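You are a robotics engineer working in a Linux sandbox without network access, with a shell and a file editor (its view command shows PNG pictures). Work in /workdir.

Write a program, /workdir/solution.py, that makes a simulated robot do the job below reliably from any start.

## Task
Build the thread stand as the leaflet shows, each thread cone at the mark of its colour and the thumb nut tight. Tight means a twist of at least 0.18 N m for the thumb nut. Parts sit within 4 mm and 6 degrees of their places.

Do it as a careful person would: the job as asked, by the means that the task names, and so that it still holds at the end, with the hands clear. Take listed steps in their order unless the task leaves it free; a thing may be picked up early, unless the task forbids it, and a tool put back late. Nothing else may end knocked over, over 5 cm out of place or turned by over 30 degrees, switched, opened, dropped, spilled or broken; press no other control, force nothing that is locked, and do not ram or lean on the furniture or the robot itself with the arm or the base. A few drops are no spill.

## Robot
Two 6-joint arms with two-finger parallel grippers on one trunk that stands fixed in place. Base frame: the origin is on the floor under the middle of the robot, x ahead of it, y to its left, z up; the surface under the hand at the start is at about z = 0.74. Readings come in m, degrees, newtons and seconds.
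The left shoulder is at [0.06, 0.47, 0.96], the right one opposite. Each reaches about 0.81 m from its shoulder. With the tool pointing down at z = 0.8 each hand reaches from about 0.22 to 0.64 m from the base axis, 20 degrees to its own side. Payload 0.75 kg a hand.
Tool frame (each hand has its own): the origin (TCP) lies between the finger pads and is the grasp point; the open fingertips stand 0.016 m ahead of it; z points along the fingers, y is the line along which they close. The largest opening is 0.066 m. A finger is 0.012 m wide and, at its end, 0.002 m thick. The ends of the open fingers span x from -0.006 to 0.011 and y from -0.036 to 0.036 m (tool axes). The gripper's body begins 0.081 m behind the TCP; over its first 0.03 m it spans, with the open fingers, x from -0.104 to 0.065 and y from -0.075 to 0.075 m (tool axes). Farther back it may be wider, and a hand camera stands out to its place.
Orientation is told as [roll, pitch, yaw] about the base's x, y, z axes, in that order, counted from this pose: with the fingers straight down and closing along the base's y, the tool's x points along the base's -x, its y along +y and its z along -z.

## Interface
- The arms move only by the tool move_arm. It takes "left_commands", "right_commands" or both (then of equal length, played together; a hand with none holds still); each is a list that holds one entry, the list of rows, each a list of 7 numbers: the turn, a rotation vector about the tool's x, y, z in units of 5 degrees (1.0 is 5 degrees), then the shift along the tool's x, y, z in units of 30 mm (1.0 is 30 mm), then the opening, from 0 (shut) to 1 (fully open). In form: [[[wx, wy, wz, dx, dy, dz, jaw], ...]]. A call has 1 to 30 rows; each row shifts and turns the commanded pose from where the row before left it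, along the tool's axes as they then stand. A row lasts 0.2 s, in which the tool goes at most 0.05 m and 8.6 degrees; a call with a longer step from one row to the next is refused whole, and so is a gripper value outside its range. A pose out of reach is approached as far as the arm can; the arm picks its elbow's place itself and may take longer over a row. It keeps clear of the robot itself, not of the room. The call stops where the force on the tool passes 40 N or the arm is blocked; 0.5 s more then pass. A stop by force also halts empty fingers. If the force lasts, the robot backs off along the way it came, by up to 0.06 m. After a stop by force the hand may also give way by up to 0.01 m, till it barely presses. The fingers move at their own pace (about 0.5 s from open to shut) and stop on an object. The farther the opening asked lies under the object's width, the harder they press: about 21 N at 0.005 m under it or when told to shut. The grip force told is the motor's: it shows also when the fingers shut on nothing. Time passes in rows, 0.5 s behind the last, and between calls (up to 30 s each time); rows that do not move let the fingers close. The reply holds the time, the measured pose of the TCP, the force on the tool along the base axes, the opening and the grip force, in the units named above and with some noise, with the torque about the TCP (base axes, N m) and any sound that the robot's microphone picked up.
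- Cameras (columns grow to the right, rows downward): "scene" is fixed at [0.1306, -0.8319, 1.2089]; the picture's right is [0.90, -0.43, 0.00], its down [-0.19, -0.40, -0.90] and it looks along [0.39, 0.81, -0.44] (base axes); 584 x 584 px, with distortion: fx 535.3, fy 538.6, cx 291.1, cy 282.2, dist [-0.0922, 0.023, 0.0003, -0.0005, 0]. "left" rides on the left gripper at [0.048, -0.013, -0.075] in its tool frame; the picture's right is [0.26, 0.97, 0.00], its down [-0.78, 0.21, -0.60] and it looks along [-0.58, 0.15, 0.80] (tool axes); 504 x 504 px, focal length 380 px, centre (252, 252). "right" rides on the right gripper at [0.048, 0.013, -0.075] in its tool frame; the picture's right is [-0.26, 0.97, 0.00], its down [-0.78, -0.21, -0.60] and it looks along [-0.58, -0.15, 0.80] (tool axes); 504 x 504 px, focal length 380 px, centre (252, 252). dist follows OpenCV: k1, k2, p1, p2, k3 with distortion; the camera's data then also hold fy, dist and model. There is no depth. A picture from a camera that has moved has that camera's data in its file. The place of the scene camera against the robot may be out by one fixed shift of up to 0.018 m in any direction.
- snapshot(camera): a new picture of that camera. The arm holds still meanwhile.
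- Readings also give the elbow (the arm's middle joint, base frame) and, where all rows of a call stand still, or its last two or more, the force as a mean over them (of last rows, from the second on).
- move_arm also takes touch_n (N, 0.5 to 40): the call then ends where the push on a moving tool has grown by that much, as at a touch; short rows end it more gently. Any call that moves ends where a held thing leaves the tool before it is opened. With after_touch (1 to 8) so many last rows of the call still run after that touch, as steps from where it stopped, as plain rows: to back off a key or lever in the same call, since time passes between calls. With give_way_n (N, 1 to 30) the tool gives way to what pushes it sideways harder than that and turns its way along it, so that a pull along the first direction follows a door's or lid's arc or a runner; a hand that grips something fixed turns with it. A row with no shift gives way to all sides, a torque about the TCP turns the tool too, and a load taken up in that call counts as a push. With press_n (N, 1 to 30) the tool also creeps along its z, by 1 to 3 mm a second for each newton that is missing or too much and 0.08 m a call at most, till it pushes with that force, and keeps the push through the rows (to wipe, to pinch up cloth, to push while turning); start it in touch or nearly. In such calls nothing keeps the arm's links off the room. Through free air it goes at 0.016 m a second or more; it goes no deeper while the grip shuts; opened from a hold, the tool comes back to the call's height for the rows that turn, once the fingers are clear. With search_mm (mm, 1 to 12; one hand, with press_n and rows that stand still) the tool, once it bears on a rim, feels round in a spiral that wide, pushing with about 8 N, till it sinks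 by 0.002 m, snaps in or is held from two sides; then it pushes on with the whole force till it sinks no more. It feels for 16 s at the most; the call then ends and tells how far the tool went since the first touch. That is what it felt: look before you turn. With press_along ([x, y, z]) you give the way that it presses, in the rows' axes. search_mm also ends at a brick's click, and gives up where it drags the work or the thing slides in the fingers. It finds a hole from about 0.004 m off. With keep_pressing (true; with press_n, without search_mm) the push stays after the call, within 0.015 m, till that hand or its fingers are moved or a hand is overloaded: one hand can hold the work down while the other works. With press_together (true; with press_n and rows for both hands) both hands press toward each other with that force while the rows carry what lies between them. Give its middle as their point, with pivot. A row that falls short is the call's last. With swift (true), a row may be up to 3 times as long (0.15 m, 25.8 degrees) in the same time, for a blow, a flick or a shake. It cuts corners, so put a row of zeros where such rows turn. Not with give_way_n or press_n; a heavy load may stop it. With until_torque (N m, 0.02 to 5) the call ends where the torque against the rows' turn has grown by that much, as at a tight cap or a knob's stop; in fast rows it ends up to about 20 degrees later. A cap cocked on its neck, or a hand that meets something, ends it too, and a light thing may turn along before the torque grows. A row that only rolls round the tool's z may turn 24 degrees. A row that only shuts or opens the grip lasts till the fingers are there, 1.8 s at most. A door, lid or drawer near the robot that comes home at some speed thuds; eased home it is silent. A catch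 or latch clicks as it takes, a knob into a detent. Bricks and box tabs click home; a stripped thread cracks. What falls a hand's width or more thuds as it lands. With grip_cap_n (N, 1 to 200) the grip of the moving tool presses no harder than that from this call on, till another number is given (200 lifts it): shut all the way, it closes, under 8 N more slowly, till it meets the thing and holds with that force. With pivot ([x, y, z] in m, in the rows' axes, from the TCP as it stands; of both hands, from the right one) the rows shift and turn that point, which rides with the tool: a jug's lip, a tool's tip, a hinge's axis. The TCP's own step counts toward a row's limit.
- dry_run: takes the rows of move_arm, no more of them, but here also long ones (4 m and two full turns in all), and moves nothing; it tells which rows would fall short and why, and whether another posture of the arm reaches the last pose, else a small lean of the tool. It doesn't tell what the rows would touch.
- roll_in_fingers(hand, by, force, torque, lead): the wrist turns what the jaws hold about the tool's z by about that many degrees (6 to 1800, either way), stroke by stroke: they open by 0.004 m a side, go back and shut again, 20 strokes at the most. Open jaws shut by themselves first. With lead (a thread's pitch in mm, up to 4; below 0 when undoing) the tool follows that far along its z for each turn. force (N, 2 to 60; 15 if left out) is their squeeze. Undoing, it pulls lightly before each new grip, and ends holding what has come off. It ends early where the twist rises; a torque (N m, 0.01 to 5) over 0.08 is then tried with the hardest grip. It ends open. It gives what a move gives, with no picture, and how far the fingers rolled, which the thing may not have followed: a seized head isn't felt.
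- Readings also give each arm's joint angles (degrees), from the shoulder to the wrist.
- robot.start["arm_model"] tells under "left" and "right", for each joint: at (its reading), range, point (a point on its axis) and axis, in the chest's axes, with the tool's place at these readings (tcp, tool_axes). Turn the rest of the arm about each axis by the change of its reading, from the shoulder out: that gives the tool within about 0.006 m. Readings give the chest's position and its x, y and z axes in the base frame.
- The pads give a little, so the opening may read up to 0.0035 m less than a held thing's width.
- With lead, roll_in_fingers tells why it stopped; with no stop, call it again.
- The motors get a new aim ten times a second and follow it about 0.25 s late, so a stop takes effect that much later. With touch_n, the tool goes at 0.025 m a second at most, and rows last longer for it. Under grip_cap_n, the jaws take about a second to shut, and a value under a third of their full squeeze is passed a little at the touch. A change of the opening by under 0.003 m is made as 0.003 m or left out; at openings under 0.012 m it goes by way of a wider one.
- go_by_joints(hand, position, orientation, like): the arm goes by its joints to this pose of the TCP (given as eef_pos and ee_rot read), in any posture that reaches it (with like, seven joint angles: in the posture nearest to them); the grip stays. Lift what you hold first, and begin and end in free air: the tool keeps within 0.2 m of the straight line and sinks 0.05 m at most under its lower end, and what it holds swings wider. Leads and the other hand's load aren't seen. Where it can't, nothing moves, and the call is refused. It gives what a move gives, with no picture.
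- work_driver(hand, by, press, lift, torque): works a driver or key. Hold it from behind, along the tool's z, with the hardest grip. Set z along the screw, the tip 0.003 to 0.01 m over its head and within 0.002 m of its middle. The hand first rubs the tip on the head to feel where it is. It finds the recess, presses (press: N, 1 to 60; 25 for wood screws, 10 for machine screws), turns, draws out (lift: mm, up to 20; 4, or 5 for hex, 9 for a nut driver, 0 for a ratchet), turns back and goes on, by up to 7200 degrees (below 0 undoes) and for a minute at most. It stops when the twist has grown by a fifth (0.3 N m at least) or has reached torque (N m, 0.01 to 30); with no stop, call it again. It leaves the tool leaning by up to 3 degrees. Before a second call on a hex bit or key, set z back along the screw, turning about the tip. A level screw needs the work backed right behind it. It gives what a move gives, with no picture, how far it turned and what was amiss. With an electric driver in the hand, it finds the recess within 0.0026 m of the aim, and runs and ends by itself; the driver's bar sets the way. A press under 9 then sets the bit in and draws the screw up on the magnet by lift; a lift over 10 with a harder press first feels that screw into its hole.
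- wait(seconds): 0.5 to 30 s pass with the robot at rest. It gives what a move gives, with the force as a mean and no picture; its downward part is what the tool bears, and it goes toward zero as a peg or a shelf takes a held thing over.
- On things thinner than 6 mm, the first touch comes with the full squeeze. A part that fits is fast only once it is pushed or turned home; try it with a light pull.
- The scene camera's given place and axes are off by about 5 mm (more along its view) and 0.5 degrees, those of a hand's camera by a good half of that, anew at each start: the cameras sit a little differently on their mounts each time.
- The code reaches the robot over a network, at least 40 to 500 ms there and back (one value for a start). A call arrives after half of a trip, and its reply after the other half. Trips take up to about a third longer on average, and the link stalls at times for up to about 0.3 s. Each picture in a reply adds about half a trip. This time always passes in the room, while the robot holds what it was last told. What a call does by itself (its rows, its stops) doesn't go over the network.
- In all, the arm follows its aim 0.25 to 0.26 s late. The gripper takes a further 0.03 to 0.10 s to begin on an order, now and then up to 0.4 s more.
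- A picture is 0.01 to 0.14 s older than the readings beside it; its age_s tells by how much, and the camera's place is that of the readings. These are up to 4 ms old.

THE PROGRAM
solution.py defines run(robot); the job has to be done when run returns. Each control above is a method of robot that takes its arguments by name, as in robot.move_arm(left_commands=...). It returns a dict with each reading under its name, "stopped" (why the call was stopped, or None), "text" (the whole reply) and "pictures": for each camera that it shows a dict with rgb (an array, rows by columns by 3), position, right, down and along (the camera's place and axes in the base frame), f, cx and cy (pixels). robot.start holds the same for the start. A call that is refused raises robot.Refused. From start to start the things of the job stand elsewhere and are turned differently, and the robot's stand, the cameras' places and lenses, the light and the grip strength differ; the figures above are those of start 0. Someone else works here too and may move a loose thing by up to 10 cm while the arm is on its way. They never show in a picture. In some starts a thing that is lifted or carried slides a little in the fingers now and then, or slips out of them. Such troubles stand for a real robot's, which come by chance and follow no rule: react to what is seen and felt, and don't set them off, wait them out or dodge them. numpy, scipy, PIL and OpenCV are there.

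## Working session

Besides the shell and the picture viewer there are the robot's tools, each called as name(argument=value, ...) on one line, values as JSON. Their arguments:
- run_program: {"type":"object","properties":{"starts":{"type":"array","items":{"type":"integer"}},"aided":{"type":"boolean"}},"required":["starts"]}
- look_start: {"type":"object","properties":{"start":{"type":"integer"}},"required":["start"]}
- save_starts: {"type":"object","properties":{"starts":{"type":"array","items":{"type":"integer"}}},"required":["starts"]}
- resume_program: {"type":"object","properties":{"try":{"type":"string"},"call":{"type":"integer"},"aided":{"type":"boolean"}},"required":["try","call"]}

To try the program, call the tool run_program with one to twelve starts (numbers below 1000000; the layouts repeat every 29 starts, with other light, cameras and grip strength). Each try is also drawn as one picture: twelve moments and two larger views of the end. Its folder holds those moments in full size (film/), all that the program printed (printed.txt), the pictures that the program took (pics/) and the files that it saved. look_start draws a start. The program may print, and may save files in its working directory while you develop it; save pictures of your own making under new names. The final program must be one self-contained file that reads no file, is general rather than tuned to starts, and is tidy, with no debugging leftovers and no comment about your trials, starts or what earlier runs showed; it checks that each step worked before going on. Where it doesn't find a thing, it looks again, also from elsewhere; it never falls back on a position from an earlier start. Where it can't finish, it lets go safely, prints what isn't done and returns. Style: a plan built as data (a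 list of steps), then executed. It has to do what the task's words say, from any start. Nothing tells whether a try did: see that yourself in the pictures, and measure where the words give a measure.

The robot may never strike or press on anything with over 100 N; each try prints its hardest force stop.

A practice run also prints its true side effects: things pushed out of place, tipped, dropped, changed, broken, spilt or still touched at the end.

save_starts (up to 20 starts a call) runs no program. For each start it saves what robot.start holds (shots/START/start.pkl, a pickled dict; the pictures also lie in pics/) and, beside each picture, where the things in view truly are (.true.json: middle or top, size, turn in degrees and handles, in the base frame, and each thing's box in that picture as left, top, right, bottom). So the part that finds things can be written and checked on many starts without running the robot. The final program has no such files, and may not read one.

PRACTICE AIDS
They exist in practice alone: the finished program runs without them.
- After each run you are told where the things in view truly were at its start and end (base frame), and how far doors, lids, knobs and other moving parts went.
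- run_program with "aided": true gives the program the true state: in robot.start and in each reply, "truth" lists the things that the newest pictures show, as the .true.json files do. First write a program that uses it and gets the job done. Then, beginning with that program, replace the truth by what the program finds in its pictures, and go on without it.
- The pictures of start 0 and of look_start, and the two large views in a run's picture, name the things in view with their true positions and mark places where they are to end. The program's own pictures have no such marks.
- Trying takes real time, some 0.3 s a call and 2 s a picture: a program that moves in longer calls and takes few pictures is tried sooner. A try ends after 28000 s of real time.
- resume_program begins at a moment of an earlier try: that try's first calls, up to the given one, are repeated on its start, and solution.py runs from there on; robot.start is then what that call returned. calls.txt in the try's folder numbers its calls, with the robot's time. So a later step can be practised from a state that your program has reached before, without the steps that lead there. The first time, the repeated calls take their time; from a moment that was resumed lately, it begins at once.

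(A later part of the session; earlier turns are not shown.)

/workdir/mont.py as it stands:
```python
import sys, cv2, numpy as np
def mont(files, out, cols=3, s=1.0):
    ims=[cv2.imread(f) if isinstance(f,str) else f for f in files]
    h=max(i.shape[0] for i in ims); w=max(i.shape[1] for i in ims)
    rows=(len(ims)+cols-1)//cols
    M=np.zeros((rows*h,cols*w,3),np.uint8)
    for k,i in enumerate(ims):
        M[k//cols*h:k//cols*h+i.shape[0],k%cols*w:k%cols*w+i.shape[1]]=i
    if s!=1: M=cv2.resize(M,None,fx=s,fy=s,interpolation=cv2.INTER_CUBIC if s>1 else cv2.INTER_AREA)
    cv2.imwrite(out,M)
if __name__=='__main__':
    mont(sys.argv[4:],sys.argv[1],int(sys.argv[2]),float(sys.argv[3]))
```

```bash
cd /workdir && cat src/25_parts.py src/50_world.py src/90_plan.py
```

```text
# ------------------------------------------------------------------ the parts (mm, z up from the foot)

COLOURS = ('blue', 'orange', 'red', 'green')
BOSSES = [(-12.0, 74.0 * (1.5 - i)) for i in range(4)]
BOSS_TOP, SOCKET, SOCKET_TOP = 31.8, (46.0, 0.0), 56.0
RACK_HOLES = [('pin', 97.5, 5.3), ('pin', 62.5, 5.3), ('pin', 27.5, 5.3), ('pin', -7.5, 5.3),
              ('upper mast', -47.5, 9.65), ('lower mast', -92.5, 12.7)]
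RACK_FLOOR, GUIDE_BAR, LEAFLET_LEAN = 6.0, 9.9, 30 * DEG
ABOUT_THE_BAR = frame([-0.116, 0, 0], rot_z(np.pi))      # turns the guide arm end for end


def base_shape():
    shape = Shape(2.5).block(oblong(135, 299.5, 0), oblong(135, 299.5, 11), 'grey', 'T')
    shape.solids = [box((-0.0675, -0.15, -0.02), (0.0675, 0.15, 0.007))]      # fingertips may touch its top
    for x, y in BOSSES:
        shape.block(circle(11.95, 12, x, y), circle(11.95, BOSS_TOP, x, y), 'grey')
        shape.mark(circle(6.15, BOSS_TOP, x, y, 16), 'grey', inside=False)
        shape.mark(circle(4, BOSS_TOP - 1.8, x, y, 16), 'any', sunk=1.8)
        shape.mark(oblong(13.55, 57.7, 12, -55.1, y), 'white', inside=False)
    shape.block(oblong(30, 30, 12, *SOCKET), oblong(30, 30, SOCKET_TOP, *SOCKET), 'grey')
    shape.mark(oblong(19.9, 19.9, SOCKET_TOP, *SOCKET), 'grey', inside=False)
    shape.mark(oblong(15.9, 15.9, SOCKET_TOP - 2, *SOCKET), 'any', sunk=2)
    return shape.mark(oblong(18.2, 290.2, 12, -55), 'white')


def rack_shape():
    shape = Shape(3).block(oblong(44, 235, 0), oblong(44, 235, 30), 'wood', 't')
    for _, y, radius in RACK_HOLES:
        shape.mark(circle(radius, 30, 0, y, 16), 'wood', inside=False)
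    return shape


def rack_holes():
    """Each slender part's name and its pose in the rack."""
    return [(name, frame(np.array([0, y, RACK_FLOOR]) * MM)) for name, y, _ in RACK_HOLES]


def leaflet_shape():
    """A leaning board on the y axis, and the prop behind it."""
    board = Shape(6).block(oblong(0.4, 420.4, 0), oblong(0.4, 420.4, 300.3), 'white')
    shape = Shape().add(board, frame(5 * MM * UP, rot_y(LEAFLET_LEAN)))
    shape.solids += [box((x, -0.21, 0), (0.19, 0.21, x / np.tan(LEAFLET_LEAN))) for x in np.arange(0.005, 0.16, 0.029)]
    return shape


def pin_shape():
    shape = Shape(1.5).block(circle(4, 1, n=16), circle(4, 99, n=16), 'any', 'bsT')
    return shape.mark(circle(3, 100, n=12), 'any')


def plate_shape():
    shape = Shape().block(circle(28, 0.2), circle(28, 8), 'black', 'bsT')
    return shape.mark(circle(25.55, 9), 'grey').mark(circle(7, 9, n=16), 'grey', inside=False)


def holder_shape():
    shape = Shape().block(circle(14.6, 0), circle(13, 29.5), 'white', 'bsT')
    shape.block(circle(13, 29.5), circle(9.1, 38), 'white', 'st')
    return shape.mark(circle(4.6, 38, n=16), 'white', inside=False)


def cone_shape(colour):
    shape = Shape(2.5).block(circle(19, 0), circle(19, 11), 'any', '')
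    shape.block(circle(25.9, 11), circle(19.3, 96.8), colour, 'bsT')
    shape.block(circle(12, 100.4), circle(11.7, 110), 'white')
    return shape.mark(circle(8.85, 110), 'white', inside=False)


def lower_mast_shape():
    shape = Shape(1.5).block(oblong(15.5, 15.5, 0), oblong(15.5, 15.5, 95), 'any', 'bs')
    shape.block(oblong(21, 21, 95), oblong(21, 21, 135), 'black')
    return shape.mark(oblong(12, 12, 133.2), 'black', sunk=1.8)


def upper_mast_shape():
    shape = Shape(1.5).block(oblong(11.5, 11.5, 0), oblong(11.5, 11.5, 93), 'any', 'bs')
    shape.block(oblong(20, 20, 93), oblong(20, 20, 97), 'black')
    shape.block(oblong(11.5, 11.5, 97), oblong(11.5, 11.5, 119), 'any', 'bsT')
    return shape.block(circle(2.9, 119, n=16), circle(2.9, 132.6, n=16), 'any', 'sT')


def guide_shape():
    shape = Shape(2.5).block(oblong(14.1, 244.2, 0, -58), oblong(14.1, 244.2, GUIDE_BAR, -58), 'white')
    shape.block(oblong(39, 13.8, 0, -31.5), oblong(39, 13.8, GUIDE_BAR, -31.5), 'white', 'bT')
    shape.block(oblong(24.2, 24.2, 0), oblong(24.2, 24.2, 22), 'white').mark(oblong(12, 12, 22), 'white', False)
    for _, y in BOSSES:
        shape.mark(circle(5.85, 10.1, -58, y, 16), 'white', inside=False)
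    return shape


def nut_shape():
    shape = Shape(1.5).block(circle(7, 0), circle(7, 5.5), 'black', '')
    shape.block(circle(15.15, 5.5), circle(15.15, 14), 'black', 'bsT')
    return shape.mark(circle(3.1, 14.7, n=16), 'black', inside=False)


@dataclass
class Kind:
    name: str
    shape: Shape
    paint: str
    level: float             # a height at which it shows this paint
    turns: int = 0           # how many turns about its axis look alike; 0 for a round part
    count: int = 1
    grip: float = 0.0        # the height at which it is gripped
    width: float = 0.0       # its width there
    racked: bool = False     # whether it comes in the rack
    stands: bool = True      # whether it may be stood on the table
    tilt: float = 28.0       # how far the hand should lean at most while it fits the part

    @property
    def top(self):
        return self.shape.data[:, 2].max()

    @property
    def rests(self):
        """Its poses on a level surface: upright if it stands, and lying along x if it can fall over."""
        rests, profile = [np.eye(4)] * self.stands, self.shape.data[:, [0, 2]]
        if self.top > np.ptp(profile[:, 0]):
            hull = ConvexHull(profile)
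            longest = np.argmax(np.ptp(profile[hull.simplices, 1], axis=1) * hull.equations[:, 0])
            _, lean, offset = hull.equations[longest]
            rests.append(frame(-offset * UP, rot_y(np.pi / 2 + np.arcsin(lean))))
        return rests


KINDS = {kind.name: kind for kind in [
    Kind('base', base_shape(), 'grey', 6.5, turns=1),
    Kind('leaflet', leaflet_shape(), 'white', 3, turns=1),
    Kind('rack', rack_shape(), 'wood', 110, turns=1),
    Kind('pin', pin_shape(), 'grey', 98, count=4, grip=54, width=8, racked=True, stands=False),
    *[Kind(colour + ' cone', cone_shape(colour), colour, 60, grip=70, width=43, tilt=20) for colour in COLOURS],
    Kind('guide arm', guide_shape(), 'white', 9.5, turns=1, grip=11.5, width=24),
    Kind('plate', plate_shape(), 'grey', 7.5, count=4, grip=4, width=56),
    Kind('holder', holder_shape(), 'white', 25, count=4, grip=17, width=27),
    Kind('lower mast', lower_mast_shape(), 'black', 128, turns=4, grip=116, width=21, racked=True),
    Kind('upper mast', upper_mast_shape(), 'black', 96, turns=4, grip=109, width=11.5, racked=True, stands=False),
    Kind('thumb nut', nut_shape(), 'black', 11, grip=12, width=30, tilt=10),
]}

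# ------------------------------------------------------------------ the table, and ways through it

TRUNK = Shape(100).block(oblong(700, 1600, 0, -155), oblong(700, 1600, 825, -155), 'any')


@dataclass(eq=False)
class Thing:
    kind: Kind
    pose: np.ndarray
    host: object = None      # the rack or the base, if it sits in one
    seat: object = None      # the place in the stand that it was brought to
    held: bool = False
    lost: bool = False
    fitted: bool = False     # whether it was seen to sit at its seat

    @property
    def place(self):
        return self.pose[:3, 3]

    @property
    def upright(self):
        return self.pose[2, 2] > 0.97 and self.place[2] < TABLE + 7 * MM

    @property
    def loose(self):
        return self.kind.width > 0 and not self.host and not self.held


class World:
    """What stands where, and collision-free ways for the arms."""

    def __init__(self):
        self.things, self.table, self.marks, self.known = [], None, None, False

    def all(self, name):
        return [thing for thing in self.things if thing.kind.name == name]

    def one(self, name):
        return self.all(name)[0]

    def group(self, thing):
        """A thing and all that sits in it."""
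        return [other for other in self.things if thing in (other, other.host)]

    def shape_of(self, thing):
        shape = Shape()
        for member in self.group(thing):
            shape.add(member.kind.shape, inv(thing.pose) @ member.pose)
        return shape

    def shift(self, thing, pose):
        move = pose @ inv(thing.pose)
        for member in self.group(thing):
            member.pose = move @ member.pose

    def solids_of(self, things):
        return [solid for thing in things if not thing.held for solid in thing.kind.shape.solids_at(thing.pose)]

    def solids(self, skip=()):
        """All that an arm could hit. Until the parts are known, the room that they may take counts too."""
        solids = [box((-1, -1, 0), (1.5, 1, TABLE - 5 * MM)), *TRUNK.solids]
        if not self.known:
            solids += [box((0, -1, 0), (1, 1, 0.89))]
        if not self.all('leaflet'):
            solids += [box((0.52, -0.25, 0), (1, 0.36, 1.02))]
        return solids + self.walls() + self.solids_of(thing for thing in self.things if thing not in skip)

    def walls(self, margin=0.0):
        back = self.one('base').place[0] + 0.27 if self.all('base') else 0.67
        back, left = (back, 0.59) if self.table is None else self.table[1]
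        return [box((back - margin, -1, 0), (2, 1, 2)), box((-1, left - margin, 0), (2, 2, 2))]

    def on_table(self, points, margin=0.0):
        least, most = self.table
        return ((points[..., :2] > least + margin) & (points[..., :2] < most - margin)).all(-1)

    def room(self, hand, path, balls, skip=()):
        """The least clearance of the arm at each point of a path."""
        every = np.concatenate([arm_balls(hand, q, balls) for q in path])
        return clearance(every, self.solids(skip)).reshape(len(path), -1).min(1)

    def route(self, arm, goal):
        """A path from where the arm is to the joint angles `goal`, slow where room is scarce."""
        hand, balls, start = arm.hand, arm.balls(), arm.q
        ends = [forward(hand, q)[0] for q in (start, goal)]

        def rise(T, height):
            """The way straight up from T, drawing in where the reach runs out."""
            way = []
            for dz in np.arange(height - T[2, 3], 0.004, -0.02)[::-1]:
                up = raised(T, dz)
                w = wrist_of(hand, up)
                up[:2, 3] -= unit(w[:2]) * max(0, norm(w[:2]) - np.sqrt(REACH ** 2 - w[2] ** 2))
                way.append(joints_for(hand, up))
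                way[-1][4] = min(way[-1][4], LIMITS[4, 1] - 7 * DEG)
            return way

        lowest, best = min(T[2, 3] for T in ends), (np.inf,)
        for height, via in [(h, []) for h in (0, lowest + 0.03, 0.9, 0.94, 0.98, 1.02, 1.06, 1.11, 1.16)] + \
                           [(h, [arm.home]) for h in (0.94, 1.0, 1.06, 1.14)]:
            corners = [start, *rise(ends[0], height), *via, *rise(ends[1], height)[::-1], goal]
            path = [start] + [a + (b - a) * t for a, b in zip(corners, corners[1:])
                              for t in np.linspace(0, 1, int(abs(b - a) @ JOINT_LEVERS / 0.012) + 2)[1:]]
            way = np.r_[0, np.cumsum(abs(np.diff(path, axis=0)) @ JOINT_LEVERS)]
            if way[-1] < best[0] and all(in_range(q, 4 * DEG) for q in corners[1:-1]):
                room = self.room(hand, path, balls)
                tools = np.array([forward(hand, q)[0] for q in path])
                low = ramp((tools[1:, 2, :3] @ balls[:, :3].T).min(1) + tools[1:, 2, 3], TABLE + 0.12, TABLE + 0.1)
                cost = np.diff(way) @ (1 + 300 * np.exp(-room[1:] / (4.5 * MM)))
                cost += 3 * low @ norm(np.diff(tools[:, :2, 3], axis=0), axis=1)
                if cost < best[0] and room.min() > min(2 * MM, room[0] - 2 * MM, room[-1] - 2 * MM):
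                    best = cost, room, way, path
        if best[0] == np.inf:
            raise Trouble(f'no free way for the {hand} arm')
        _, room, way, path = best
        rows = np.r_[0, np.cumsum(np.diff(way) / np.clip(room[1:], 0.012, 0.035 if arm.held else 0.05))]
        ticks = np.linspace(0, rows[-1], int(rows[-1]) + 2)[1:]
        return list(np.transpose([np.interp(ticks, rows, joint) for joint in np.transpose(path)])) + [goal]

    def go(self, arm, pose):
        arm.follow(self.route(arm, arm.eased(pose)))

    def go_home(self, arm):
        if abs(arm.q - arm.home).max() > 5 * DEG:
            arm.follow(self.route(arm, arm.home))

    def screens(self, skip=()):
        return [(TRUNK, np.eye(4))] + [(t.kind.shape, t.pose) for t in self.things if t not in skip]

    def viewpoints(self, arm, target, distance, rng, steep=65 * DEG, skip=(), count=150):
        """Free poses of the tool from which its camera sees a point, the most fitting first."""
        hand, mount, found = arm.hand, camera_mount(arm.hand), []
        for _ in range(count):
            swing, tilt = rng.uniform(-70, 70) * DEG, rng.uniform(-40, 45) * DEG
            far = distance * rng.uniform(0.9, 1.5)
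            T = tool_pose(target, bearing(hand, target) + swing, tilt)
            sight = T[:3, :3] @ mount[:3, :3] @ unit(np.array([0, -0.27, 1]))
            T[:3, 3] -= T[:3, :3] @ mount[:3, 3] + sight * far
            q = reachable(hand, T)
            if q is not None and T[0, 3] > 0.21:
                cost = 2 * abs(np.arcsin(-sight[2]) - steep) + 2 * far / distance + 0.3 * abs(swing)
                found.append((cost + rng.uniform(0, 0.5), T, q))
        balls = arm.balls(FULL_OPENING)
        for _, T, q in sorted(found, key=first):
            eye = (T @ mount)[:3, 3]
            if self.room(hand, [q], balls)[0] > 0.015 and not any(
                    shape.hides(carry(inv(pose), eye), carry(inv(pose), target[None]))[0]
                    for shape, pose in self.screens(skip)):
                yield T



# ------------------------------------------------------------------ the job

class Worker(Fitter):
    def look_around(self):
        for arm in self.arms.values():
            arm.go_by_joints(arm.home)
        for arm in self.arms.values():
            self.watch.calibrate(arm, 6)
        self.watch.survey()

    def lay_out(self, name):
        """Passes a part to the right hand while the table between the arms is still free."""
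        thing = self.world.one(name)
        self.empty_hands()
        for _ in range(4):
            if thing.place[1] < -0.15 or norm((thing.place - shoulder('right'))[:2]) < 0.64:
                return
            self.set_aside([thing])
        raise Trouble(f'the {name} cannot be passed to the right hand')

    def give_up(self):
        """Puts down what is held and draws the hands back, as far as that goes."""
        for arm, _ in product(self.arms.values(), range(3)):
            with suppress(*FAULTS, self.robot.Refused):
                self.check_grip(arm)
                if arm.held:
                    self.set_down(arm)
                self.world.go_home(arm)


Step = namedtuple('Step', 'words action arguments')

PLAN = [
    Step('find the parts', Worker.look_around, ()),
    *[Step(f'lay out the {name}', Worker.lay_out, (name,)) for name in ('guide arm', 'thumb nut')],
    Step('slide the base within reach', Worker.bring_base, ()),
    *[Step(f'pin {boss + 1}', Worker.mount, ('pin', boss)) for boss in (0, 1, 2, 3)],
    *[Step(f'plate {boss + 1}', Worker.mount, ('plate', boss)) for boss in (0, 1, 2, 3)],
    *[Step(f'holder {boss + 1}', Worker.mount, ('holder', boss)) for boss in (3, 2, 1, 0)],
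    *[Step(f'cone {boss + 1}', Worker.mount, ('cone', boss)) for boss in (3, 2, 1, 0)],
    Step('lower mast', Worker.mount, ('lower mast',)),
    Step('upper mast', Worker.mount, ('upper mast',)),
    Step('guide arm', Worker.mount, ('guide arm',)),
    Step('thumb nut', Worker.screw_on, ('thumb nut',)),
    Step('hands clear', Worker.stand_clear, ()),
]
TRIES = 6


def carry_out(worker, step):
    """Tries a step until it has worked; tells whether it has."""
    for _ in range(TRIES):
        try:
            worker.recover()
            step.action(worker, *step.arguments)
            return True
        except (*FAULTS, worker.robot.Refused) as trouble:
            print(f'{step.words}: {trouble}')
    return False


def run(robot):
    worker = Worker(robot)
    for done, step in enumerate(PLAN):
        if not carry_out(worker, step):
            worker.give_up()
            print('Not done: ' + ', '.join(step.words for step in PLAN[done:]) + '.')
            return
    print('The thread stand is built.')
```

```bash
cd /workdir && cat dev.py | head -120; cat t21.py; cat chaos.py; cat fn.sh; cat rec.py
```

```text
import glob,pickle,json,sys,time
for f in sorted(glob.glob('/workdir/src/*.py')): exec(compile(open(f).read(),f,'exec'))
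from mont import mont
np.set_printoptions(precision=3,suppress=True,linewidth=200)
def campose(p): 
    U,_,V=np.linalg.svd(np.array([p['right'],p['down'],p['along']]).T); return frame(p['position'],U@V)
def draw(view,items,crop=None,z=2):
    im=cv2.resize(view.rgb[...,::-1].clip(0,255).astype('uint8'),None,fx=z,fy=z,interpolation=cv2.INTER_CUBIC)
    for k,(sh,T) in enumerate(items):
        for u in view.outline(sh,T)[1]:
            cv2.circle(im,tuple(np.int32(((u+.5)*z-.5)*8)),5,[(0,255,0),(255,0,255),(0,255,255),(255,255,0)][k%4],-1,cv2.LINE_AA,3)
    if crop:
        c=np.int32(view.project(np.array(crop[0]))*z); r=crop[1]*z; c=np.clip(c,r,im.shape[0]-r)
        im=im[c[1]-r:c[1]+r,c[0]-r:c[0]+r]
    return im[::-1,::-1].copy()
def shots(log):
    out=[]
    for t,r in pickle.load(open(log,'rb')):
        if 'left_eef_pos' in r: last=r
        if t.startswith('snap'):
            h=t.split()[1]; out.append((h,last,r['pictures'][h],r.get('truth')))
    return out
def refine(build,g,obs,sig,iters=4,cov=spread(5,5,3,3),reach=2.0,names=None):
    """obs: list of [view,pose]; refines shape parameters g (mm) with prior sig"""
    g=np.array(g,float); g0=g.copy(); sig=np.maximum(np.broadcast_to(sig,g.shape),1e-4); G=[o[1] for o in obs]
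    for it in range(iters):
        sh=build(g); D=[]
        for i in range(len(g)):
            for e in (1e-3,-1e-3):
                s2=build(g+e*np.eye(len(g))[i])
                if len(s2.data)==len(sh.data): break
            D.append((s2.data[:,:3]-sh.data[:,:3])/e)
        D=np.array(D); H=np.diag(1/sig**2); b=(g0-g)/sig**2; sup=[]
        for o,gs in zip(obs,G):
            v=o[0]; f=Fit(v,sh,gs,cov,o[1],(reach+1,reach,1.5)); o[1]=T=f.pose; sup.append(f.support)
            idx=sh.seen_from(carry(inv(T),v.pose[:3,3])); idx=idx[v.shows(carry(T,sh.data[idx,:3]))]
            P,uv,n,pa,w=v.outline(sh,T)
            if len(uv)<8: continue
            off,wo=v.edges(uv,n,pa,reach)
            gr=np.stack([((v.project(P+1e-5*e)-uv)*n).sum(1)/1e-5 for e in np.eye(3)],1)
            J=np.c_[gr,np.cross(P-T[:3,3],gr)]; K=((D[:,idx]@T[:3,:3].T)*gr).sum(2).T
            w=w*wo**2/(1+(off/(reach*.6))**2)**2
            sft=lever(gs[:3,3]-v.pose[:3,3]); pr=inv(cov+sft@v.doubt@sft.T)
            A=inv(J.T@(J*w[:,None])+pr); C=K.T@(J*w[:,None])
            H+=K.T@(K*w[:,None])-C@A@C.T; b+=K.T@(w*off)-C@A@(J.T@(w*off)+pr@gap(T,gs))
        g=g+np.linalg.solve(H,b)
    sd=np.sqrt(np.diag(inv(H)))
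    print('support %.2f'%np.mean(sup),' '.join('%s=%.2f(%.2f)'%(n,a,b) for n,a,b in zip(names.split(',') if names else range(99),g,sd)))
    return g
def plot(series,xl,yl,w=440,h=300,title='',line=False):
    im=np.full((h,w,3),255,np.uint8); f=lambda x,y:(int((x-xl[0])/(xl[1]-xl[0])*(w-1)),int((yl[1]-y)/(yl[1]-yl[0])*(h-1)))
    st=10**np.floor(np.log10((yl[1]-yl[0])/2.5)); st*=5 if (yl[1]-yl[0])/st>14 else 1
    for y in np.arange(np.ceil(yl[0]/st)*st,yl[1],st): cv2.line(im,f(xl[0],y),f(xl[1],y),(215,)*3); cv2.putText(im,'%g'%round(y,3),f(xl[0],y),0,.35,(90,)*3)
    cv2.line(im,f(0,yl[0]),f(0,yl[1]),(215,)*3); cv2.putText(im,title,(40,14),0,.5,(0,0,0))
    for k,(x,y) in enumerate(series):
        c=[(0,0,220),(220,0,0),(0,150,0),(0,150,220),(200,0,200),(0,0,0)][k%6]; P=[f(a,b) for a,b in zip(x,y)]
        for p in P: cv2.circle(im,p,2,c,-1)
        if line: cv2.polylines(im,[np.int32(P)],False,c,1)
    return im
import os
def rundir(run): return sorted(d for d in glob.glob(f'/workdir/runs/{run}*') if '_start' not in run or d.endswith(run))[0]
def load(run):
    dr=rundir(run); f=open(dr+'/views.pkl','rb'); D=pickle.load(f)
    if 'views' in D: return D
    V=[D]
    while True:
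        try: V.append(pickle.load(f))
        except Exception: break
    P=sorted([p for p in glob.glob(dr+'/pics/*.png') if not os.path.basename(p).startswith('000')],key=lambda p:int(os.path.basename(p).split('_')[0]))
    for d,p in zip(V,P[-len(V):] if len(P)>len(V)+1 else P): d['file']=p
    E=dr+'/end.pkl' if os.path.exists(dr+'/end.pkl') else max(glob.glob(dr+'/state_*.pkl'),key=os.path.getmtime,default=None)
    return dict(views=V,cal=E and pickle.load(open(E,'rb'))['cal'])
def view_of(d):
    pic=dict(d['pic'],rgb=cv2.imdecode(d['pic']['rgb'],1)) if 'pic' in d else dict(f=d['f'],cx=252,cy=252,rgb=cv2.imread(d['file'])[...,::-1])
    v=View(pic,d['hand'],d['motors'],finger_mask(d['mount'],d['width'])); v.pose,v.doubt=d['pose'],d['doubt']; v.tag=d['tag']; v.d=d; return v
def tri(obs):
    A=np.zeros((3,3)); b=np.zeros(3)
    for v,uv in obs: r=v.ray(uv); M=np.eye(3)-np.outer(r,r); A+=M; b+=M@v.pose[:3,3]
    p=np.linalg.solve(A,b); return (p-[0,0,TABLE])/MM,round(max(norm(v.project(p)-uv) for v,uv in obs),1)
import copy as copymod
def moved(s,T):
    s=copymod.deepcopy(s); R=T[:3,:3]; s.data[:,:3]=carry(T,s.data[:,:3])
    for i in (3,6,9,12): s.data[:,i:i+3]=s.data[:,i:i+3]@R.T
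    s.blocks=[(f@R.T,o+(f@R.T)@T[:3,3]) for f,o in s.blocks]; return s
def fitpart(build,names,g,sig,views,T,psig=(5,5,4,.01,.01,.01),reaches=(5,4,3,2,1.5),crop=70,z=3,mid=.02):
    n=len(g); G=np.r_[g,np.zeros(6)]; U=[MM]*3+[DEG]*3
    b=lambda G:moved(build(G[:n]),nudged(frame(R=T[:3,:3]),G[n:]*U))
    for v in views: v.doubt=spread(.3,.3,.05,.05)
    import io,contextlib
    for r in reaches:
        with contextlib.redirect_stdout(io.StringIO()) as o: G=refine(b,G,[[v,frame(T[:3,3])] for v in views],np.r_[np.broadcast_to(sig,n),psig],2,spread(.01,.01,.001,.001),r,names+',x,y,z,lx,ly,yaw')
    print(o.getvalue(),end=''); P=nudged(T,G[n:]*U)
    return [draw(v,[(build(G[:n]),P)],(carry(P,[0,0,mid]),crop),z) for v in views]
def load_views(run):
    D=load(run); cal=Calibration(); cal.__dict__.update(D['cal'])
    for d in D['views']: d['pose']=cal.camera(d['hand'],d['motors'])[0]; d['doubt']=cal.doubt(d['hand'],d['motors']); d['mount']=cal.mount(d['hand'])
    return D,cal,[view_of(d) for d in D['views']]
def world_of(d):
    w=World(); w.things=[Thing(KINDS[r[0]],r[1],None,r[4] and Seat(*r[4]) if len(r)>4 else None,r[3]) for r in d['things']]
    for t,r in zip(w.things,d['things']): t.host=w.things[r[2]] if r[2]>=0 else None
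    for t in w.things:
        if t.held: t.pose=d['tool']@d['in_hand']
    return w
def show(run,idx=None,z=1,cols=4,s=1,over=True,out='v/a.png'):
    D=load(run); ims=[]
    for i in (range(len(D['views'])) if idx is None else idx):
        d=D['views'][i]; v=view_of(d); w=world_of(d); items=[]
        if over:
            items=[(w.shape_of(t),t.pose) for t in w.things if t.host is None and t.kind.name!='leaflet']
        im=draw(v,items,z=z); cv2.putText(im,'%d %s'%(i,d['tag']),(5,15),0,.5,(255,255,255)); ims.append(im)
    mont(ims,out,cols,s)
def crops(items,r=70,z=3,cols=4,s=1,out='v/a.png',both=True):
    """items: (run, view index); crops around the held part's middle"""
    ims=[]
    for run,i in items:
        d=load(run)['views'][i]; v=view_of(d); w=world_of(d); h=[t for t in w.things if t.held][0]
        c=(carry(h.pose,UP*h.kind.top*.25),r)
        ims.append(draw(v,[(h.kind.shape,h.pose)],c,z)); cv2.putText(ims[-1],'%s %d'%(run,i),(5,15),0,.5,(255,255,255))
        if both: ims.append(draw(v,[],c,z))
    mont(ims,out,cols,s)
from dev import *
class R: start=pickle.load(open('shots/0/start.pkl','rb'))
def worker(run,name):
    S=pickle.load(open(rundir(run)+f'/state_{name}.pkl','rb')); k=Worker(R); w=k.world
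    k.calibration.__dict__.update(S['cal']); w.table,w.known=S['table'],S['known']
    w.things[:]=[Thing(KINDS[r[0]],r[1],None,r[4] and Seat(*r[4]) if len(r)>4 else None,r[3],False,r[6] if len(r)>6 else bool(r[4])) for r in S['things']]; w.marks=S.get('marks',COLOURS)
    for t,r in zip(w.things,S['things']): t.host=w.things[r[2]] if r[2]>=0 else None
    for h,a in k.arms.items(): a.aim,a.bias,a.jaw,i,a.in_hand,a.motors,a.width=S['arms'][h]; a.held=w.things[i] if i>=0 else None
    return k
if __name__=='__main__':
  for run in ('014_start0','014_start20'):
    k=worker(run,'survey'); t0=time.time(); H=k; legs=H.legs(); G=[H.grips_on_base(w) for w in legs]
    for way,g in zip(legs,G): print(len(way),way[0][:2,3],way[-1][:2,3],{h:np.degrees([np.arccos(-T[2,2]),np.arctan2(-T[1,0],-T[0,0])]) for h,T in g.items()},time.time()-t0)
    def pick(thing,how,tool): print(' park',thing.kind.name,thing.place,how[0],np.degrees(how[1:])); return thing
    def put(thing,spot): print('   to',spot[:2,3],yaw_of(spot)/DEG,time.time()-t0); thing.pose=spot
    k.pick,k.put_down=pick,put; H.clear_way(legs,G)
_go=World.go; DROPS={}; CR=[None]
def go(s,arm,pose):
    n=arm.held and arm.held.kind.name.replace(arm.held.kind.paint+' cone','cone')
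    if n in DROPS and arm.pose[2,3]<.93 and norm(gap(arm.pose,pose)[:2])>.06:
        DROPS[n]-=1
        if DROPS[n]<0:
            del DROPS[n]; path=s.route(arm,arm.eased(pose)); arm.follow(path[:1+int(CR[0].uniform(0,.55)*len(path))])
            log('PRINT INJECTED drop of',n,arm.part[:3,3]/MM); arm.grip(arm.width+.014); arm.grip(0); raise Trouble('dropped')
    return _go(s,arm,pose)
World.go=go
_run=run
def run(robot):
    r=CR[0]=np.random.default_rng(int(abs(robot.start['left_eef_pos'][0]*1e4+robot.start['right_eef_pos'][1]*1e6)))
    for names in (['pin','plate','holder'],['holder','cone','lower mast','upper mast','thumb nut']):
        n=str(r.choice(names)); DROPS[n]=int(r.integers(4)) if n in ('pin','plate','holder','cone') else 0
    _run(robot)
CAP=4000
seg () 
{ 
    awk -v a=$2 -v b=$3 '{n=substr($1,2)+0} n>=a&&n<=b' runs/$1/dev.txt | sed 's/ sd \[.*//; s/  */ /g; s/\[ /[/g; s/move_arm stopped in //; s/; the commanded.*//' | grep -v "${4:-xxxx}" | cut -c1-${5:-125}
}

import pickle,time,traceback,base64,zlib
np.set_printoptions(precision=1,suppress=True,linewidth=200)
import resource; VF=open('views.pkl','wb'); VIEWS=[]; TAG=['']; LOGF=open('dev.txt','w'); NC=[0]; T0=time.time()
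def log(*a): print('[%d]'%NC[0],*a,file=LOGF,flush=True)
U6=np.array([MM]*3+[DEG]*3)
_look=Arm.look
def _rec(self):
    v=_look(self); w=WK[0].world
    pickle.dump(dict(tag=TAG[0],hand=self.hand,f=v.focal,pose=v.pose,doubt=v.doubt,width=self.width,mount=self.calibration.mount(self.hand),tool=self.pose,motors=self.motors,
      held=self.held and self.held.kind.name,in_hand=self.in_hand,things=things_of(w),call=NC[0],table=w.table),VF); VF.flush(); v.n=len(VIEWS); VIEWS.append(0); return v
Arm.look=_rec
WK=[None]
def things_of(w): return [(t.kind.name,t.pose,w.things.index(t.host) if t.host else -1,t.held,t.seat and tuple(t.seat),t.lost,t.fitted) for t in w.things]
def dump(**k): pickle.dump(dict(cal=WK[0].calibration.__dict__,**k),open('end.pkl','wb'))
class Counting:
    def __init__(s,r): s.r=r; s.start=r.start; s.Refused=r.Refused; s.last=r.start
    def __getattr__(s,n):
        def f(**k):
            NC[0]+=1; o=getattr(s.r,n)(**k)
            if 'left_eef_pos' in o: s.last=o
            if o.get('truth'): check_truth(o['truth'])
            if o.get('stopped'): log('STOPPED',n,o['stopped'],*[a.calibration.tool(h,joints_for(h,read_pose(o,h)))[:3,3]/MM for h,a in WK[0].arms.items() if h+'_commands' in k])
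            if 'out of reach' in o.get('text',''): log('CLIPPED',[l for l in o['text'].split('\n') if 'reach' in l])
            for l in o.get('text','').split('\n'):
                if 'sound' in l.lower() or 'heard' in l.lower(): log('SOUND',l[:200])
            return o
        return f
def save_state(name,extra=None):
    k=WK[0]; w=k.world
    S=dict(cal=k.calibration.__dict__,things=things_of(w),table=w.table,known=w.known,marks=w.marks,call=NC[0],extra=extra,
      arms={h:(a.aim,a.bias,a.jaw,w.things.index(a.held) if a.held else -1,a.in_hand,a.motors,a.width) for h,a in k.arms.items()})
    pickle.dump(S,open('state_%s.pkl'%name,'wb')); log('state',name,'t=%.0f real=%.0f cpu=%.0f mb=%.0f'%(k.robot.last['t'],time.time()-T0,time.process_time(),resource.getrusage(resource.RUSAGE_SELF).ru_maxrss/1e3))
def load_state(k,S):
    w=k.world; k.calibration.__dict__.update(S['cal']); w.table,w.known=S['table'],S['known']; NC[0]=S['call']
    w.things[:]=[Thing(KINDS[r[0]],r[1],None,r[4] and Seat(*r[4]) if len(r)>4 else None,r[3],len(r)>4 and r[5],r[6] if len(r)>6 else bool(r[4])) for r in S['things']]; w.marks=S.get('marks',COLOURS)
    for t,r in zip(w.things,S['things']):
        t.host=w.things[r[2]] if r[2]>=0 else None
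        if len(r)==4 and t.host is w.things[0]: t.seat=seat_for(t.kind.name,int(np.argmin([abs(b[1]*MM-carry(inv(w.things[0].pose),t.place)[1]) for b in BOSSES])))
    for h,a in k.arms.items():
        a.aim,a.bias,a.jaw,i,a.in_hand,a.motors,a.width=S['arms'][h]; a.held=w.things[i] if i>=0 else None
    return S['extra']
def trace(cls,name,f):
    old=getattr(cls,name)
    def new(self,*a,**k):
        pre=f(self,None,True,*a,**k)
        try: r=old(self,*a,**k)
        except Trouble as e: log('  trouble in',name,':',e); raise
        f(self,r,(pre,),*a,**k); return r
    setattr(cls,name,new)
FITS=[]
_fi=Fit.__init__
def _fit(self,*a,**k): _fi(self,*a,**k); FITS[:]=[self]
Fit.__init__=_fit
def t_fit(s,r,p,view,thing,*a):
    if p is True: return thing.pose
    log('  fit',thing.kind.name,'v%d'%view.n,r,'sup %.2f n %d'%(FITS[0].support,FITS[0].count),gap(p[0],FITS[0].pose)/U6)
def t_loose(s,r,p,*a):
    if p is not True: FITS[:]=[r]
trace(Watch,'fit_loose',t_loose)
def t_held(s,r,p,view,arm):
    if p is True: return arm.in_hand
    P=carry(inv(p[0]),PAD); d=(carry(FITS[0].pose,P)-PAD)/MM; a=gap(p[0],FITS[0].pose)[3:]/DEG
    log('  held v%d'%view.n,r,'sup %.2f n %d'%(FITS[0].support,FITS[0].count),d,a,'SLID '+arm.held.kind.name if r and (norm(d)>4 or norm(a)>4) else '')
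def t_pick(s,r,p,thing,way,tool):
    if p is True: TAG[0]='pick '+thing.kind.name; log('pick',thing.kind.name,way[0],'tilt %d side %d'%(round(way[1]/DEG),way[2]/DEG),thing.place/MM,'q',joints_for(way[0],tool)/DEG)
    else: log('  width %.1f'%(r.width/MM),'in hand',r.in_hand[:3,3]/MM)
def t_settle(s,r,p,goal,*a,**k):
    if p is True: return NC[0]
    log('  settle',NC[0]-p[0],'calls miss %.1f'%(r/MM),gap(s.pose,goal)/U6)
def t_line(s,r,p,goal,*a,**k):
    if p is not True: log('  line short',gap(s.pose,goal)/U6,'F',np.array(s.reply[s.hand+'_force']))
def t_alone(s,r,p,view,thing,*a):
    if p is True: return thing.pose
    log('  alone',thing.kind.name,'v%d'%view.n,r,'sup %.2f n %d'%(FITS[0].support,FITS[0].count),gap(p[0],FITS[0].pose)/U6)
def t_wig(s,r,p,arm,pose):
    if p is True: return s.height_over(arm,pose)
    log('  wiggle %.1f -> %.1f'%(p[0]/MM,s.height_over(arm,pose)/MM))
def t_ins(s,r,p,arm,*a):
    if p is not True: log('  inserted at %.1f'%(s.height_over(arm,r)/MM))
def t_entry(s,r,p,arm,seat,pose,end):
    if p is not True and not r: log('  NO ENTRY',arm.held.kind.name,gap(pose,arm.part)/U6)
trace(Fitter,'try_entry',t_entry)
def t_push(s,r,p,poses,force):
    if p is not True and np.ndim(force)==0: log('  sink short',gap(s.part,poses[-1])/U6)
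trace(Arm,'push',t_push)
def t_like(s,r,p,views,thing,area):
    if p is not True and r[0]<.72 and r[0]>.4: log('  likeliest',thing.kind.name,'%.2f'%r[0],r[1][:3,3]/MM)
trace(Watch,'likeliest',t_like)
def t_roll(s,r,p,a,**k):
    if p is not True and a>0: log('  roll %d'%(a/DEG),r and round(r,2))
def t_put(s,r,p,arm,pose):
    if p is True: log('  put down at',pose[:3,3]/MM)
def t_search(s,r,p,thing):
    if p is True: TAG[0]='search '+thing.kind.name; log('search',thing.kind.name,thing.place/MM)
    else: log('  found at',thing.place/MM,thing.pose[:3,2])
for c,n,f in ((Watch,'fit',t_fit),(Watch,'fit_held',t_held),(Watch,'fit_alone',t_alone),(Watch,'search',t_search),(Handler,'pick',t_pick),(Handler,'put_down',t_put),(Arm,'settle',t_settle),(Arm,'line',t_line),(Arm,'roll',t_roll),(Fitter,'wiggle',t_wig),(Fitter,'insert',t_ins)): trace(c,n,f)
_print=print
def print(*a,**k):
    if k: _print(*a,**k)
    else:
        log('PRINT',*a); import sys
        if sys.exc_info()[0] not in (None,Trouble): log('Error',traceback.format_exc())
def begin(robot):
    k=WK[0]=Worker(Counting(robot))
    SS=[pickle.loads(zlib.decompress(base64.b64decode(x))) for x in STATE]
    return k,(load_state(k,min(SS,key=lambda S:sum(norm(S['arms'][h][5]-a.motors) for h,a in k.arms.items()))) if SS else None)
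def t_both(s,r,p,aims):
    if p is not True: log('  both',*[np.r_[a.pose[:3,3]/MM,a.width/MM,a.reply[h+'_force']] for h,a in s.arms.items()])
trace(Hauler,'move_both',t_both)
def t_follow(s,r,p,path,*a,**k):
    if p is True: return s.q
    if len(path)==1 and DEEP: log('     step asked',(path[0]-p[0])/DEG*10,'got',(s.q-p[0])/DEG*10,'bias',s.bias/DEG*10)
DEEP=False
trace(Arm,'follow',t_follow)

def t_clear(s,r,p,*a):
    if p is True: return NC[0]
    if NC[0]>p[0]: save_state('cleared')
trace(Hauler,'clear_way',t_clear)

NAMES={'thread stand base':'base','spool pin':'pin','spool plate':'plate','cone holder':'holder','thread guide':'guide arm','pin block':'rack'}
SAID={}; STEP=['']
def check_truth(truth):
    k=WK[0]; w=k.world
    if not w.known: return
    for t in truth:
        n=NAMES.get(t['name'],t['name'].replace('thread ',''))
        if n=='leaflet' or not w.all(n): continue
        c=np.array(t['centre']); D=KINDS[n].shape.data[:,:3]; mid=(D.min(0)+D.max(0))/2
        if n=='pin': mid=UP*.05
        if 'cone' in n or n=='base': mid=UP*D[:,2].max()/2
        if n=='base' and 'slide' in STEP[0]: continue
        P={x:x.pose for x in w.all(n)}
        for a in k.arms.values():
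            if a.held in P: P[a.held]=a.calibration.tool(a.hand,joints_for(a.hand,read_pose(k.robot.last,a.hand)))@a.in_hand
        x=min(P,key=lambda x:norm(carry(P[x],mid)-c)); d=c-carry(P[x],mid)
        if n=='rack': d[2]=0
        if (norm(d)>(.012 if x.held else .013) or (t['tilt']>8 and not x.held)) and norm(SAID.get(x,np.zeros(3))-d)>.008:
            SAID[x]=d; log('TRUTH',n,'held' if x.held else '',c/MM,'off',d/MM,'tilt',t['tilt'],'yaw',t['yaw'])
```

```bash
cd /workdir && for s in 52 58 54 59 60; do echo "=== $s"; tail -n 32 runs/036_start$s/dev.txt | cut -c1-170; ls runs/036_start$s | tr '\n' ' '; done
```

```text
=== 52
[319]   line short [ 1.1  0.8  2.4  0.2 -0.3 -0. ] F [-0.1  0.  -5.7]
[321]   fit base v64 True sup 0.94 n 410 [ 0.   0.1 -0.1 -0.   0.  -0. ]
[321]   alone pin v64 True sup 0.93 n 81 [ 0.3  0.3 -0.5 -0.   0.1  0. ]
[321] state s6 t=738 real=701 cpu=111 mb=463
[321] STEP 6 pin 3
[321] pick pin right tilt 0 side 0 [ 594.9 -263.2  746.4] q [ 20.9  55.9  47.8   0.   76.5 118.2]
[325]   fit rack v65 True sup 0.80 n 366 [ 0.4  0.2 -0.7  0.1 -0.   0.7]
[326]   settle 1 calls miss 0.7 [ 0.3 -0.6 -0.8  0.4 -1.1  0.6]
[327]   line short [-0.3 -0.5 -4.  -0.1  0.4 -0.1] F [2.4 0.6 2.6]
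[329]   settle 2 calls miss 0.5 [ 0.3 -0.5  0.5 -0.1  0.2 -0.1]
[331]   line short [ 1.8  0.9  8.3  0.4 -0.9  0. ] F [ 1.9  1.  -4.7]
[331]   width 6.6 in hand [ 1.4 -0.2 61.5]
[334]   held v66 True sup 1.00 n 56 [-0.5 -0.  -0.4] [-0.3 -0.3 -0. ] 
[334]   fit base v66 True sup 0.95 n 399 [-0.2 -0.2 -0.1  0.  -0.   0. ]
[335]   line short [ 1.5  1.9  3.8  0.3 -0.5 -0. ] F [ 7.5  8.4 -3.7]
[339]   settle 4 calls miss 0.7 [-0.3 -0.3  0.3 -0.1  0.2 -0.2]
[340]   line short [ 0.2 -0.   0.7  0.1  0.   0. ] F [ 0.8 -0.2  2.7]
[341]   line short [-0.2 -0.1 -3.   0.1  0.1  0. ] F [1.2 3.8 9.8]
[342]   held v67 True sup 0.68 n 41 [0.4 0.2 0.7] [-0.2  2.6 -0.1] 
[342]   inserted at -0.3
[345]   line short [-0.5  0.6  3.9  0.2 -0.2  0.1] F [ 0.3  1.7 -4.7]
[347]   fit base v68 True sup 0.93 n 575 [ 0.2  0.1 -0.1 -0.  -0.1 -0. ]
[347]   alone pin v68 True sup 0.84 n 51 [ 0.3  0.1 -0.1 -0.   0.1  0. ]
[347] state s7 t=784 real=734 cpu=114 mb=463
[347] STEP 7 pin 4
[347] PRINT pin 4: the pin cannot be reached
[347] PRINT pin 4: the pin cannot be reached
[347] PRINT pin 4: the pin cannot be reached
[347] PRINT pin 4: the pin cannot be reached
[347] PRINT pin 4: the pin cannot be reached
[347] FAILED pin 4
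[347] state failed t=784 real=735 cpu=115 mb=463
calls.txt dev.txt end.pkl film film.png pics printed.txt solution.py state_cleared.pkl state_failed.pkl state_s1.pkl state_s2.pkl state_s3.pkl state_s4.pkl state_s5.pkl state_s6.pkl state_s7.pkl views.pkl === 58
[635]   line short [-0.1  0.3 -0.6  0.2  0.   0. ] F [ 1.  -1.   1.9]
[636]   line short [-0.4  0.4 -0.1  0.  -0.   0.1] F [ 0.5 -1.   2.4]
[637]   line short [-0.3  0.6 -2.2  0.  -0.1  0.1] F [ 1.3 -3.   8.4]
[638]   held v114 True sup 0.74 n 110 [ 0.  -0.1  0.1] [0.2 0.1 0. ] 
[638]   inserted at -0.4
[641]   line short [-1.2  0.5  2.  -0.2  0.  -0.1] F [ 1.2 -1.3 -5.5]
[643]   fit base v115 True sup 0.89 n 652 [ 0.3 -0.  -0.6 -0.2 -0.1 -0. ]
[643]   alone blue cone v115 True sup 0.90 n 154 [-0.7  0.5  0.9  0.1  0.1 -0. ]
[643] state s20 t=1338 real=1164 cpu=128 mb=458
[643] STEP 20 lower mast
[643] pick lower mast right tilt 0 side 0 [ 496.7 -361.4  745.2] q [13.9 25.8 91.   0.1 63.3 13.4]
[647]   fit rack v116 True sup 0.74 n 281 [-0.2  0.8 -0.4 -0.2  0.1  0. ]
[648]   settle 1 calls miss 0.4 [-0.4  0.1 -2.2  0.1 -0.3 -0. ]
[649]   line short [ 0.2 -0.   0.9 -0.1  0.1  0.1] F [ 0.4 -0.6  3.3]
[653]   settle 4 calls miss 0.7 [ 0.3 -0.6 -0.1 -0.2 -0.1 -0.2]
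[655]   line short [-0.  -0.4  2.4 -0.  -0.2  0.1] F [ 1.6  0.2 -5.5]
[655]   width 20.0 in hand [  1.4  -0.4 124.1]
[656] PRINT INJECTED drop of lower mast [ 434.2 -154.9  940.6]
[657] SOUND heard: thud
[658]   trouble in insert : dropped
[658] PRINT lower mast: dropped
[661]   line short [ 0.4  0.3 -1.1 -0.2  0.  -0.1] F [-10.4  -9.7  -7.4]
[662] search lower mast [ 435.3 -155.   940.7]
[666]   likeliest lower mast 0.56 [553.1 -31.7 757.8]
[666]   likeliest lower mast 0.56 [553.1 -31.7 757.8]
[666]   found at [553.1 -31.7 757.8] [ 0. -1. -0.]
[666] PRINT lower mast: the lower mast cannot be reached
[666] PRINT lower mast: the lower mast cannot be reached
[666] PRINT lower mast: the lower mast cannot be reached
[666] PRINT lower mast: the lower mast cannot be reached
[666] FAILED lower mast
[666] state failed t=1380 real=1216 cpu=150 mb=458
calls.txt dev.txt end.pkl film film.png pics printed.txt solution.py state_cleared.pkl state_failed.pkl state_s1.pkl state_s10.pkl state_s11.pkl state_s12.pkl state_s13.pkl state_s14.pkl state_s15.pkl state_s16.pkl state_s17.pkl state_s18.pkl state_s19.pkl state_s2.pkl state_s20.pkl state_s3.pkl state_s4.pkl state_s5.pkl state_s6.pkl state_s7.pkl state_s8.pkl state_s9.pkl views.pkl === 54
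[667]   wiggle 42.3 -> 35.9
[668]   line short [-0.3  1.1 -4.4 -0.   0.   0. ] F [-0.5 -0.2  3.6]
[669]   line short [-0.1  1.2 -5.1 -0.2  0.1  0. ] F [ 0.6 -0.6  2.6]
[670]   line short [ 0.2  0.5 -5.9 -0.6  0.2 -0. ] F [ 0.2 -0.5  4.3]
[671]   wiggle 3.4 -> 1.0
[672]   held v120 True sup 0.76 n 124 [-0.1 -0.  -0.1] [-0.2 -0.3  0.3] 
[672]   inserted at 0.8
[675]   line short [-0.   0.8 -0.4  0.1  0.   0.1] F [ 1.3  1.  -4.6]
[677]   fit base v121 True sup 0.69 n 360 [-0.5  0.1 -1.3 -0.1  0.1  0.1]
[677]   alone lower mast v121 True sup 0.96 n 119 [ 0.2 -0.2  2.1 -0.1 -0.5  0. ]
[677] state s21 t=1458 real=1277 cpu=142 mb=459
[677] STEP 21 upper mast
[677] pick upper mast right tilt 0 side 0 [ 495.1 -310.4  746.1] q [19.9 28.9 87.1  0.2 64.3 16.4]
[680]   fit rack v122 True sup 0.79 n 257 [-0.7  0.1 -0.5  0.1  0.1 -0.4]
[681]   settle 1 calls miss 0.3 [-0.3 -0.1 -3.6  0.3 -0.3  0. ]
[682]   line short [-0.6 -0.1 -1.3  0.  -0.1  0.1] F [0.7 0.6 3.1]
[683]   settle 1 calls miss 0.3 [-0.2 -0.3 -0.8  0.  -0.1  0.1]
[685]   line short [ 0.6  0.5  3.9  0.3 -0.3  0.1] F [ 0.8  0.2 -4.7]
[685]   width 11.1 in hand [  2.1   0.  117.8]
[686] PRINT INJECTED drop of upper mast [ 474.6 -240.1  942.6]
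[687] SOUND heard: thud
[688]   trouble in insert : dropped
[688] PRINT upper mast: dropped
[691]   line short [ 0.2 -0.1 -0.3 -0.1  0.  -0.2] F [-12.   -6.1  -5.8]
[692] search upper mast [ 476.1 -240.   942.6]
[696]   found at [ 473.9 -242.7  773.8] [ 0.3 -0.9  0. ]
[696] PRINT upper mast: the upper mast cannot be reached
[696] PRINT upper mast: the upper mast cannot be reached
[696] PRINT upper mast: the upper mast cannot be reached
[696] PRINT upper mast: the upper mast cannot be reached
[696] FAILED upper mast
[696] state failed t=1496 real=1317 cpu=155 mb=459
calls.txt dev.txt end.pkl film film.png pics printed.txt solution.py state_cleared.pkl state_failed.pkl state_s1.pkl state_s10.pkl state_s11.pkl state_s12.pkl state_s13.pkl state_s14.pkl state_s15.pkl state_s16.pkl state_s17.pkl state_s18.pkl state_s19.pkl state_s2.pkl state_s20.pkl state_s21.pkl state_s3.pkl state_s4.pkl state_s5.pkl state_s6.pkl state_s7.pkl state_s8.pkl state_s9.pkl views.pkl === 59
[665] pick lower mast right tilt 0 side 0 [ 549.6 -308.5  746. ] q [18.2 38.  69.5 -0.  72.6 13.8]
[669]   fit rack v119 True sup 0.85 n 336 [-3.3 -1.1  0.2 -0.   0.3  0.7]
[670]   settle 1 calls miss 0.5 [-0.2 -0.4 -2.7 -0.1 -0.3  0.1]
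[671]   line short [-0.2  0.5 -1.4  0.  -0.2  0.1] F [ 1.3 -0.3  3.8]
[673]   settle 2 calls miss 0.7 [-0.7  0.2  0.7 -0.1 -0.2  0.1]
[675]   line short [ 2.9  0.3  7.8  0.2 -1.  -0. ] F [ 0.9  0.4 -6.1]
[675]   width 20.2 in hand [  2.2  -0.2 123.3]
[676] PRINT INJECTED drop of lower mast [ 523.8 -285.4  934.7]
[677] SOUND heard: thud
[678]   trouble in insert : dropped
[678] PRINT lower mast: dropped
[681]   line short [ 0.6  0.4  5.8 -0.2  0.6  0. ] F [-3.2 -0.5 -5.1]
[682] search lower mast [ 523.6 -284.6  936.2]
[686]   likeliest lower mast 0.44 [ 519.7 -192.4  741.2]
[720]   likeliest lower mast 0.49 [ 520.8 -300.7  745.4]
[720]   likeliest lower mast 0.49 [ 520.8 -300.7  745.4]
[722]   likeliest lower mast 0.52 [ 520.7 -323.3  745.9]
[722]   likeliest lower mast 0.52 [ 520.7 -323.3  745.9]
[729]   likeliest lower mast 0.43 [751.9 687.8 779.1]
[735]   trouble in search : the lower mast is not to be found
[735] PRINT lower mast: the lower mast is not to be found
[735] search lower mast [ 523.6 -284.6  740. ]
[750]   likeliest lower mast 0.55 [ 521.3 -276.   755.1]
[750]   likeliest lower mast 0.55 [ 521.3 -276.   755.1]
[753]   likeliest lower mast 0.57 [ 521.  -271.6  755.1]
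[753]   likeliest lower mast 0.57 [ 521.  -271.6  755.1]
[753]   found at [ 521.  -271.6  755.1] [-0.1  1.   0. ]
[753] PRINT lower mast: the lower mast cannot be reached
[753] PRINT lower mast: the lower mast cannot be reached
[753] PRINT lower mast: the lower mast cannot be reached
[753] FAILED lower mast
[753] state failed t=1829 real=1673 cpu=402 mb=464
calls.txt dev.txt end.pkl film film.png pics printed.txt solution.py state_cleared.pkl state_failed.pkl state_s1.pkl state_s10.pkl state_s11.pkl state_s12.pkl state_s13.pkl state_s14.pkl state_s15.pkl state_s16.pkl state_s17.pkl state_s18.pkl state_s19.pkl state_s2.pkl state_s20.pkl state_s3.pkl state_s4.pkl state_s5.pkl state_s6.pkl state_s7.pkl state_s8.pkl state_s9.pkl views.pkl === 60
[495]   line short [ 1.  -1.1  4.4 -0.4  0.1 -0.4] F [ 8.6 -9.8 -5.2]
[497]   fit holder v100 True sup 0.79 n 62 [-0.8  0.5 -0.1  0.2  0.3 -0.5]
[497] pick holder left tilt 0 side 0 [357.9 208.4 740.1] q [-41.3  29.8 109.   -0.1  41.2   3.9]
[501]   fit holder v101 True sup 0.73 n 67 [ 0.1  0.3 -0.1  0.  -0.   0. ]
[502]   settle 1 calls miss 0.3 [ 0.2  0.3 -2.   0.1  0.1  0.2]
[503]   line short [ 0.4  0.1 -0.3  0.   0.1  0.2] F [-0.3 -0.7  3.3]
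[504]   settle 1 calls miss 0.2 [0.2 0.  0.9 0.  0.2 0.2]
[506]   line short [ 1.2 -0.6  1.7 -0.2 -0.5 -0.1] F [-0.1  0.1 -4.3]
[506]   width 26.8 in hand [ 1.9 -0.  24.1]
[508]   held v102 True sup 0.87 n 58 [-0.5  0.   0.2] [-0.   0.1  0. ] 
[508]   fit base v102 True sup 0.93 n 459 [ 0.2  0.3 -0.5 -0.1  0.1 -0.1]
[510]   settle 2 calls miss 0.8 [ 0.2 -0.7  1.5 -0.2 -0.1  0.1]
[511]   line short [-0.1  0.3 -0.7 -0.1 -0.1  0. ] F [ 1.6 -1.1  3.1]
[512]   line short [ 0.   0.5 -0.6  0.3  0.1  0.1] F [-0.3 -1.3  3.3]
[513]   line short [-0.1  0.5 -0.4  0.2 -0.   0. ] F [ 0.7 -0.3  2.5]
[514]   line short [-0.   0.6 -0.4  0.2 -0.1  0.2] F [ 0.  -0.7  2.8]
[515]   line short [-0.3  1.1 -0.2  0.2 -0.1  0.1] F [-0.1 -0.7  2.6]
[516]   line short [-0.4 -0.3 -2.3  0.1 -0.  -0.1] F [-0.7  0.5  7.5]
[517]   held v103 True sup 0.61 n 41 [-0.1  0.1 -0.1] [-0.1 -0.1 -0. ] 
[517]   inserted at -0.1
[520]   line short [ 1.2 -0.4  4.  -0.2 -0.3  0. ] F [ 0.2 -1.5 -4.3]
[522]   fit base v104 True sup 0.87 n 958 [ 0.2 -0.   0.   0.  -0.  -0. ]
[522]   alone holder v104 True sup 0.77 n 56 [-0.3 -0.1  0.1 -0.2 -0.1 -0. ]
[522] state s15 t=1332 real=1206 cpu=186 mb=459
[522] STEP 15 holder 1
[522] PRINT holder 1: the holder cannot be reached
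[522] PRINT holder 1: the holder cannot be reached
[522] PRINT holder 1: the holder cannot be reached
[522] PRINT holder 1: the holder cannot be reached
[522] PRINT holder 1: the holder cannot be reached
[522] FAILED holder 1
[522] state failed t=1332 real=1210 cpu=189 mb=459
calls.txt dev.txt end.pkl film film.png pics printed.txt solution.py state_cleared.pkl state_failed.pkl state_s1.pkl state_s10.pkl state_s11.pkl state_s12.pkl state_s13.pkl state_s14.pkl state_s15.pkl state_s2.pkl state_s3.pkl state_s4.pkl state_s5.pkl state_s6.pkl state_s7.pkl state_s8.pkl state_s9.pkl views.pkl 
```

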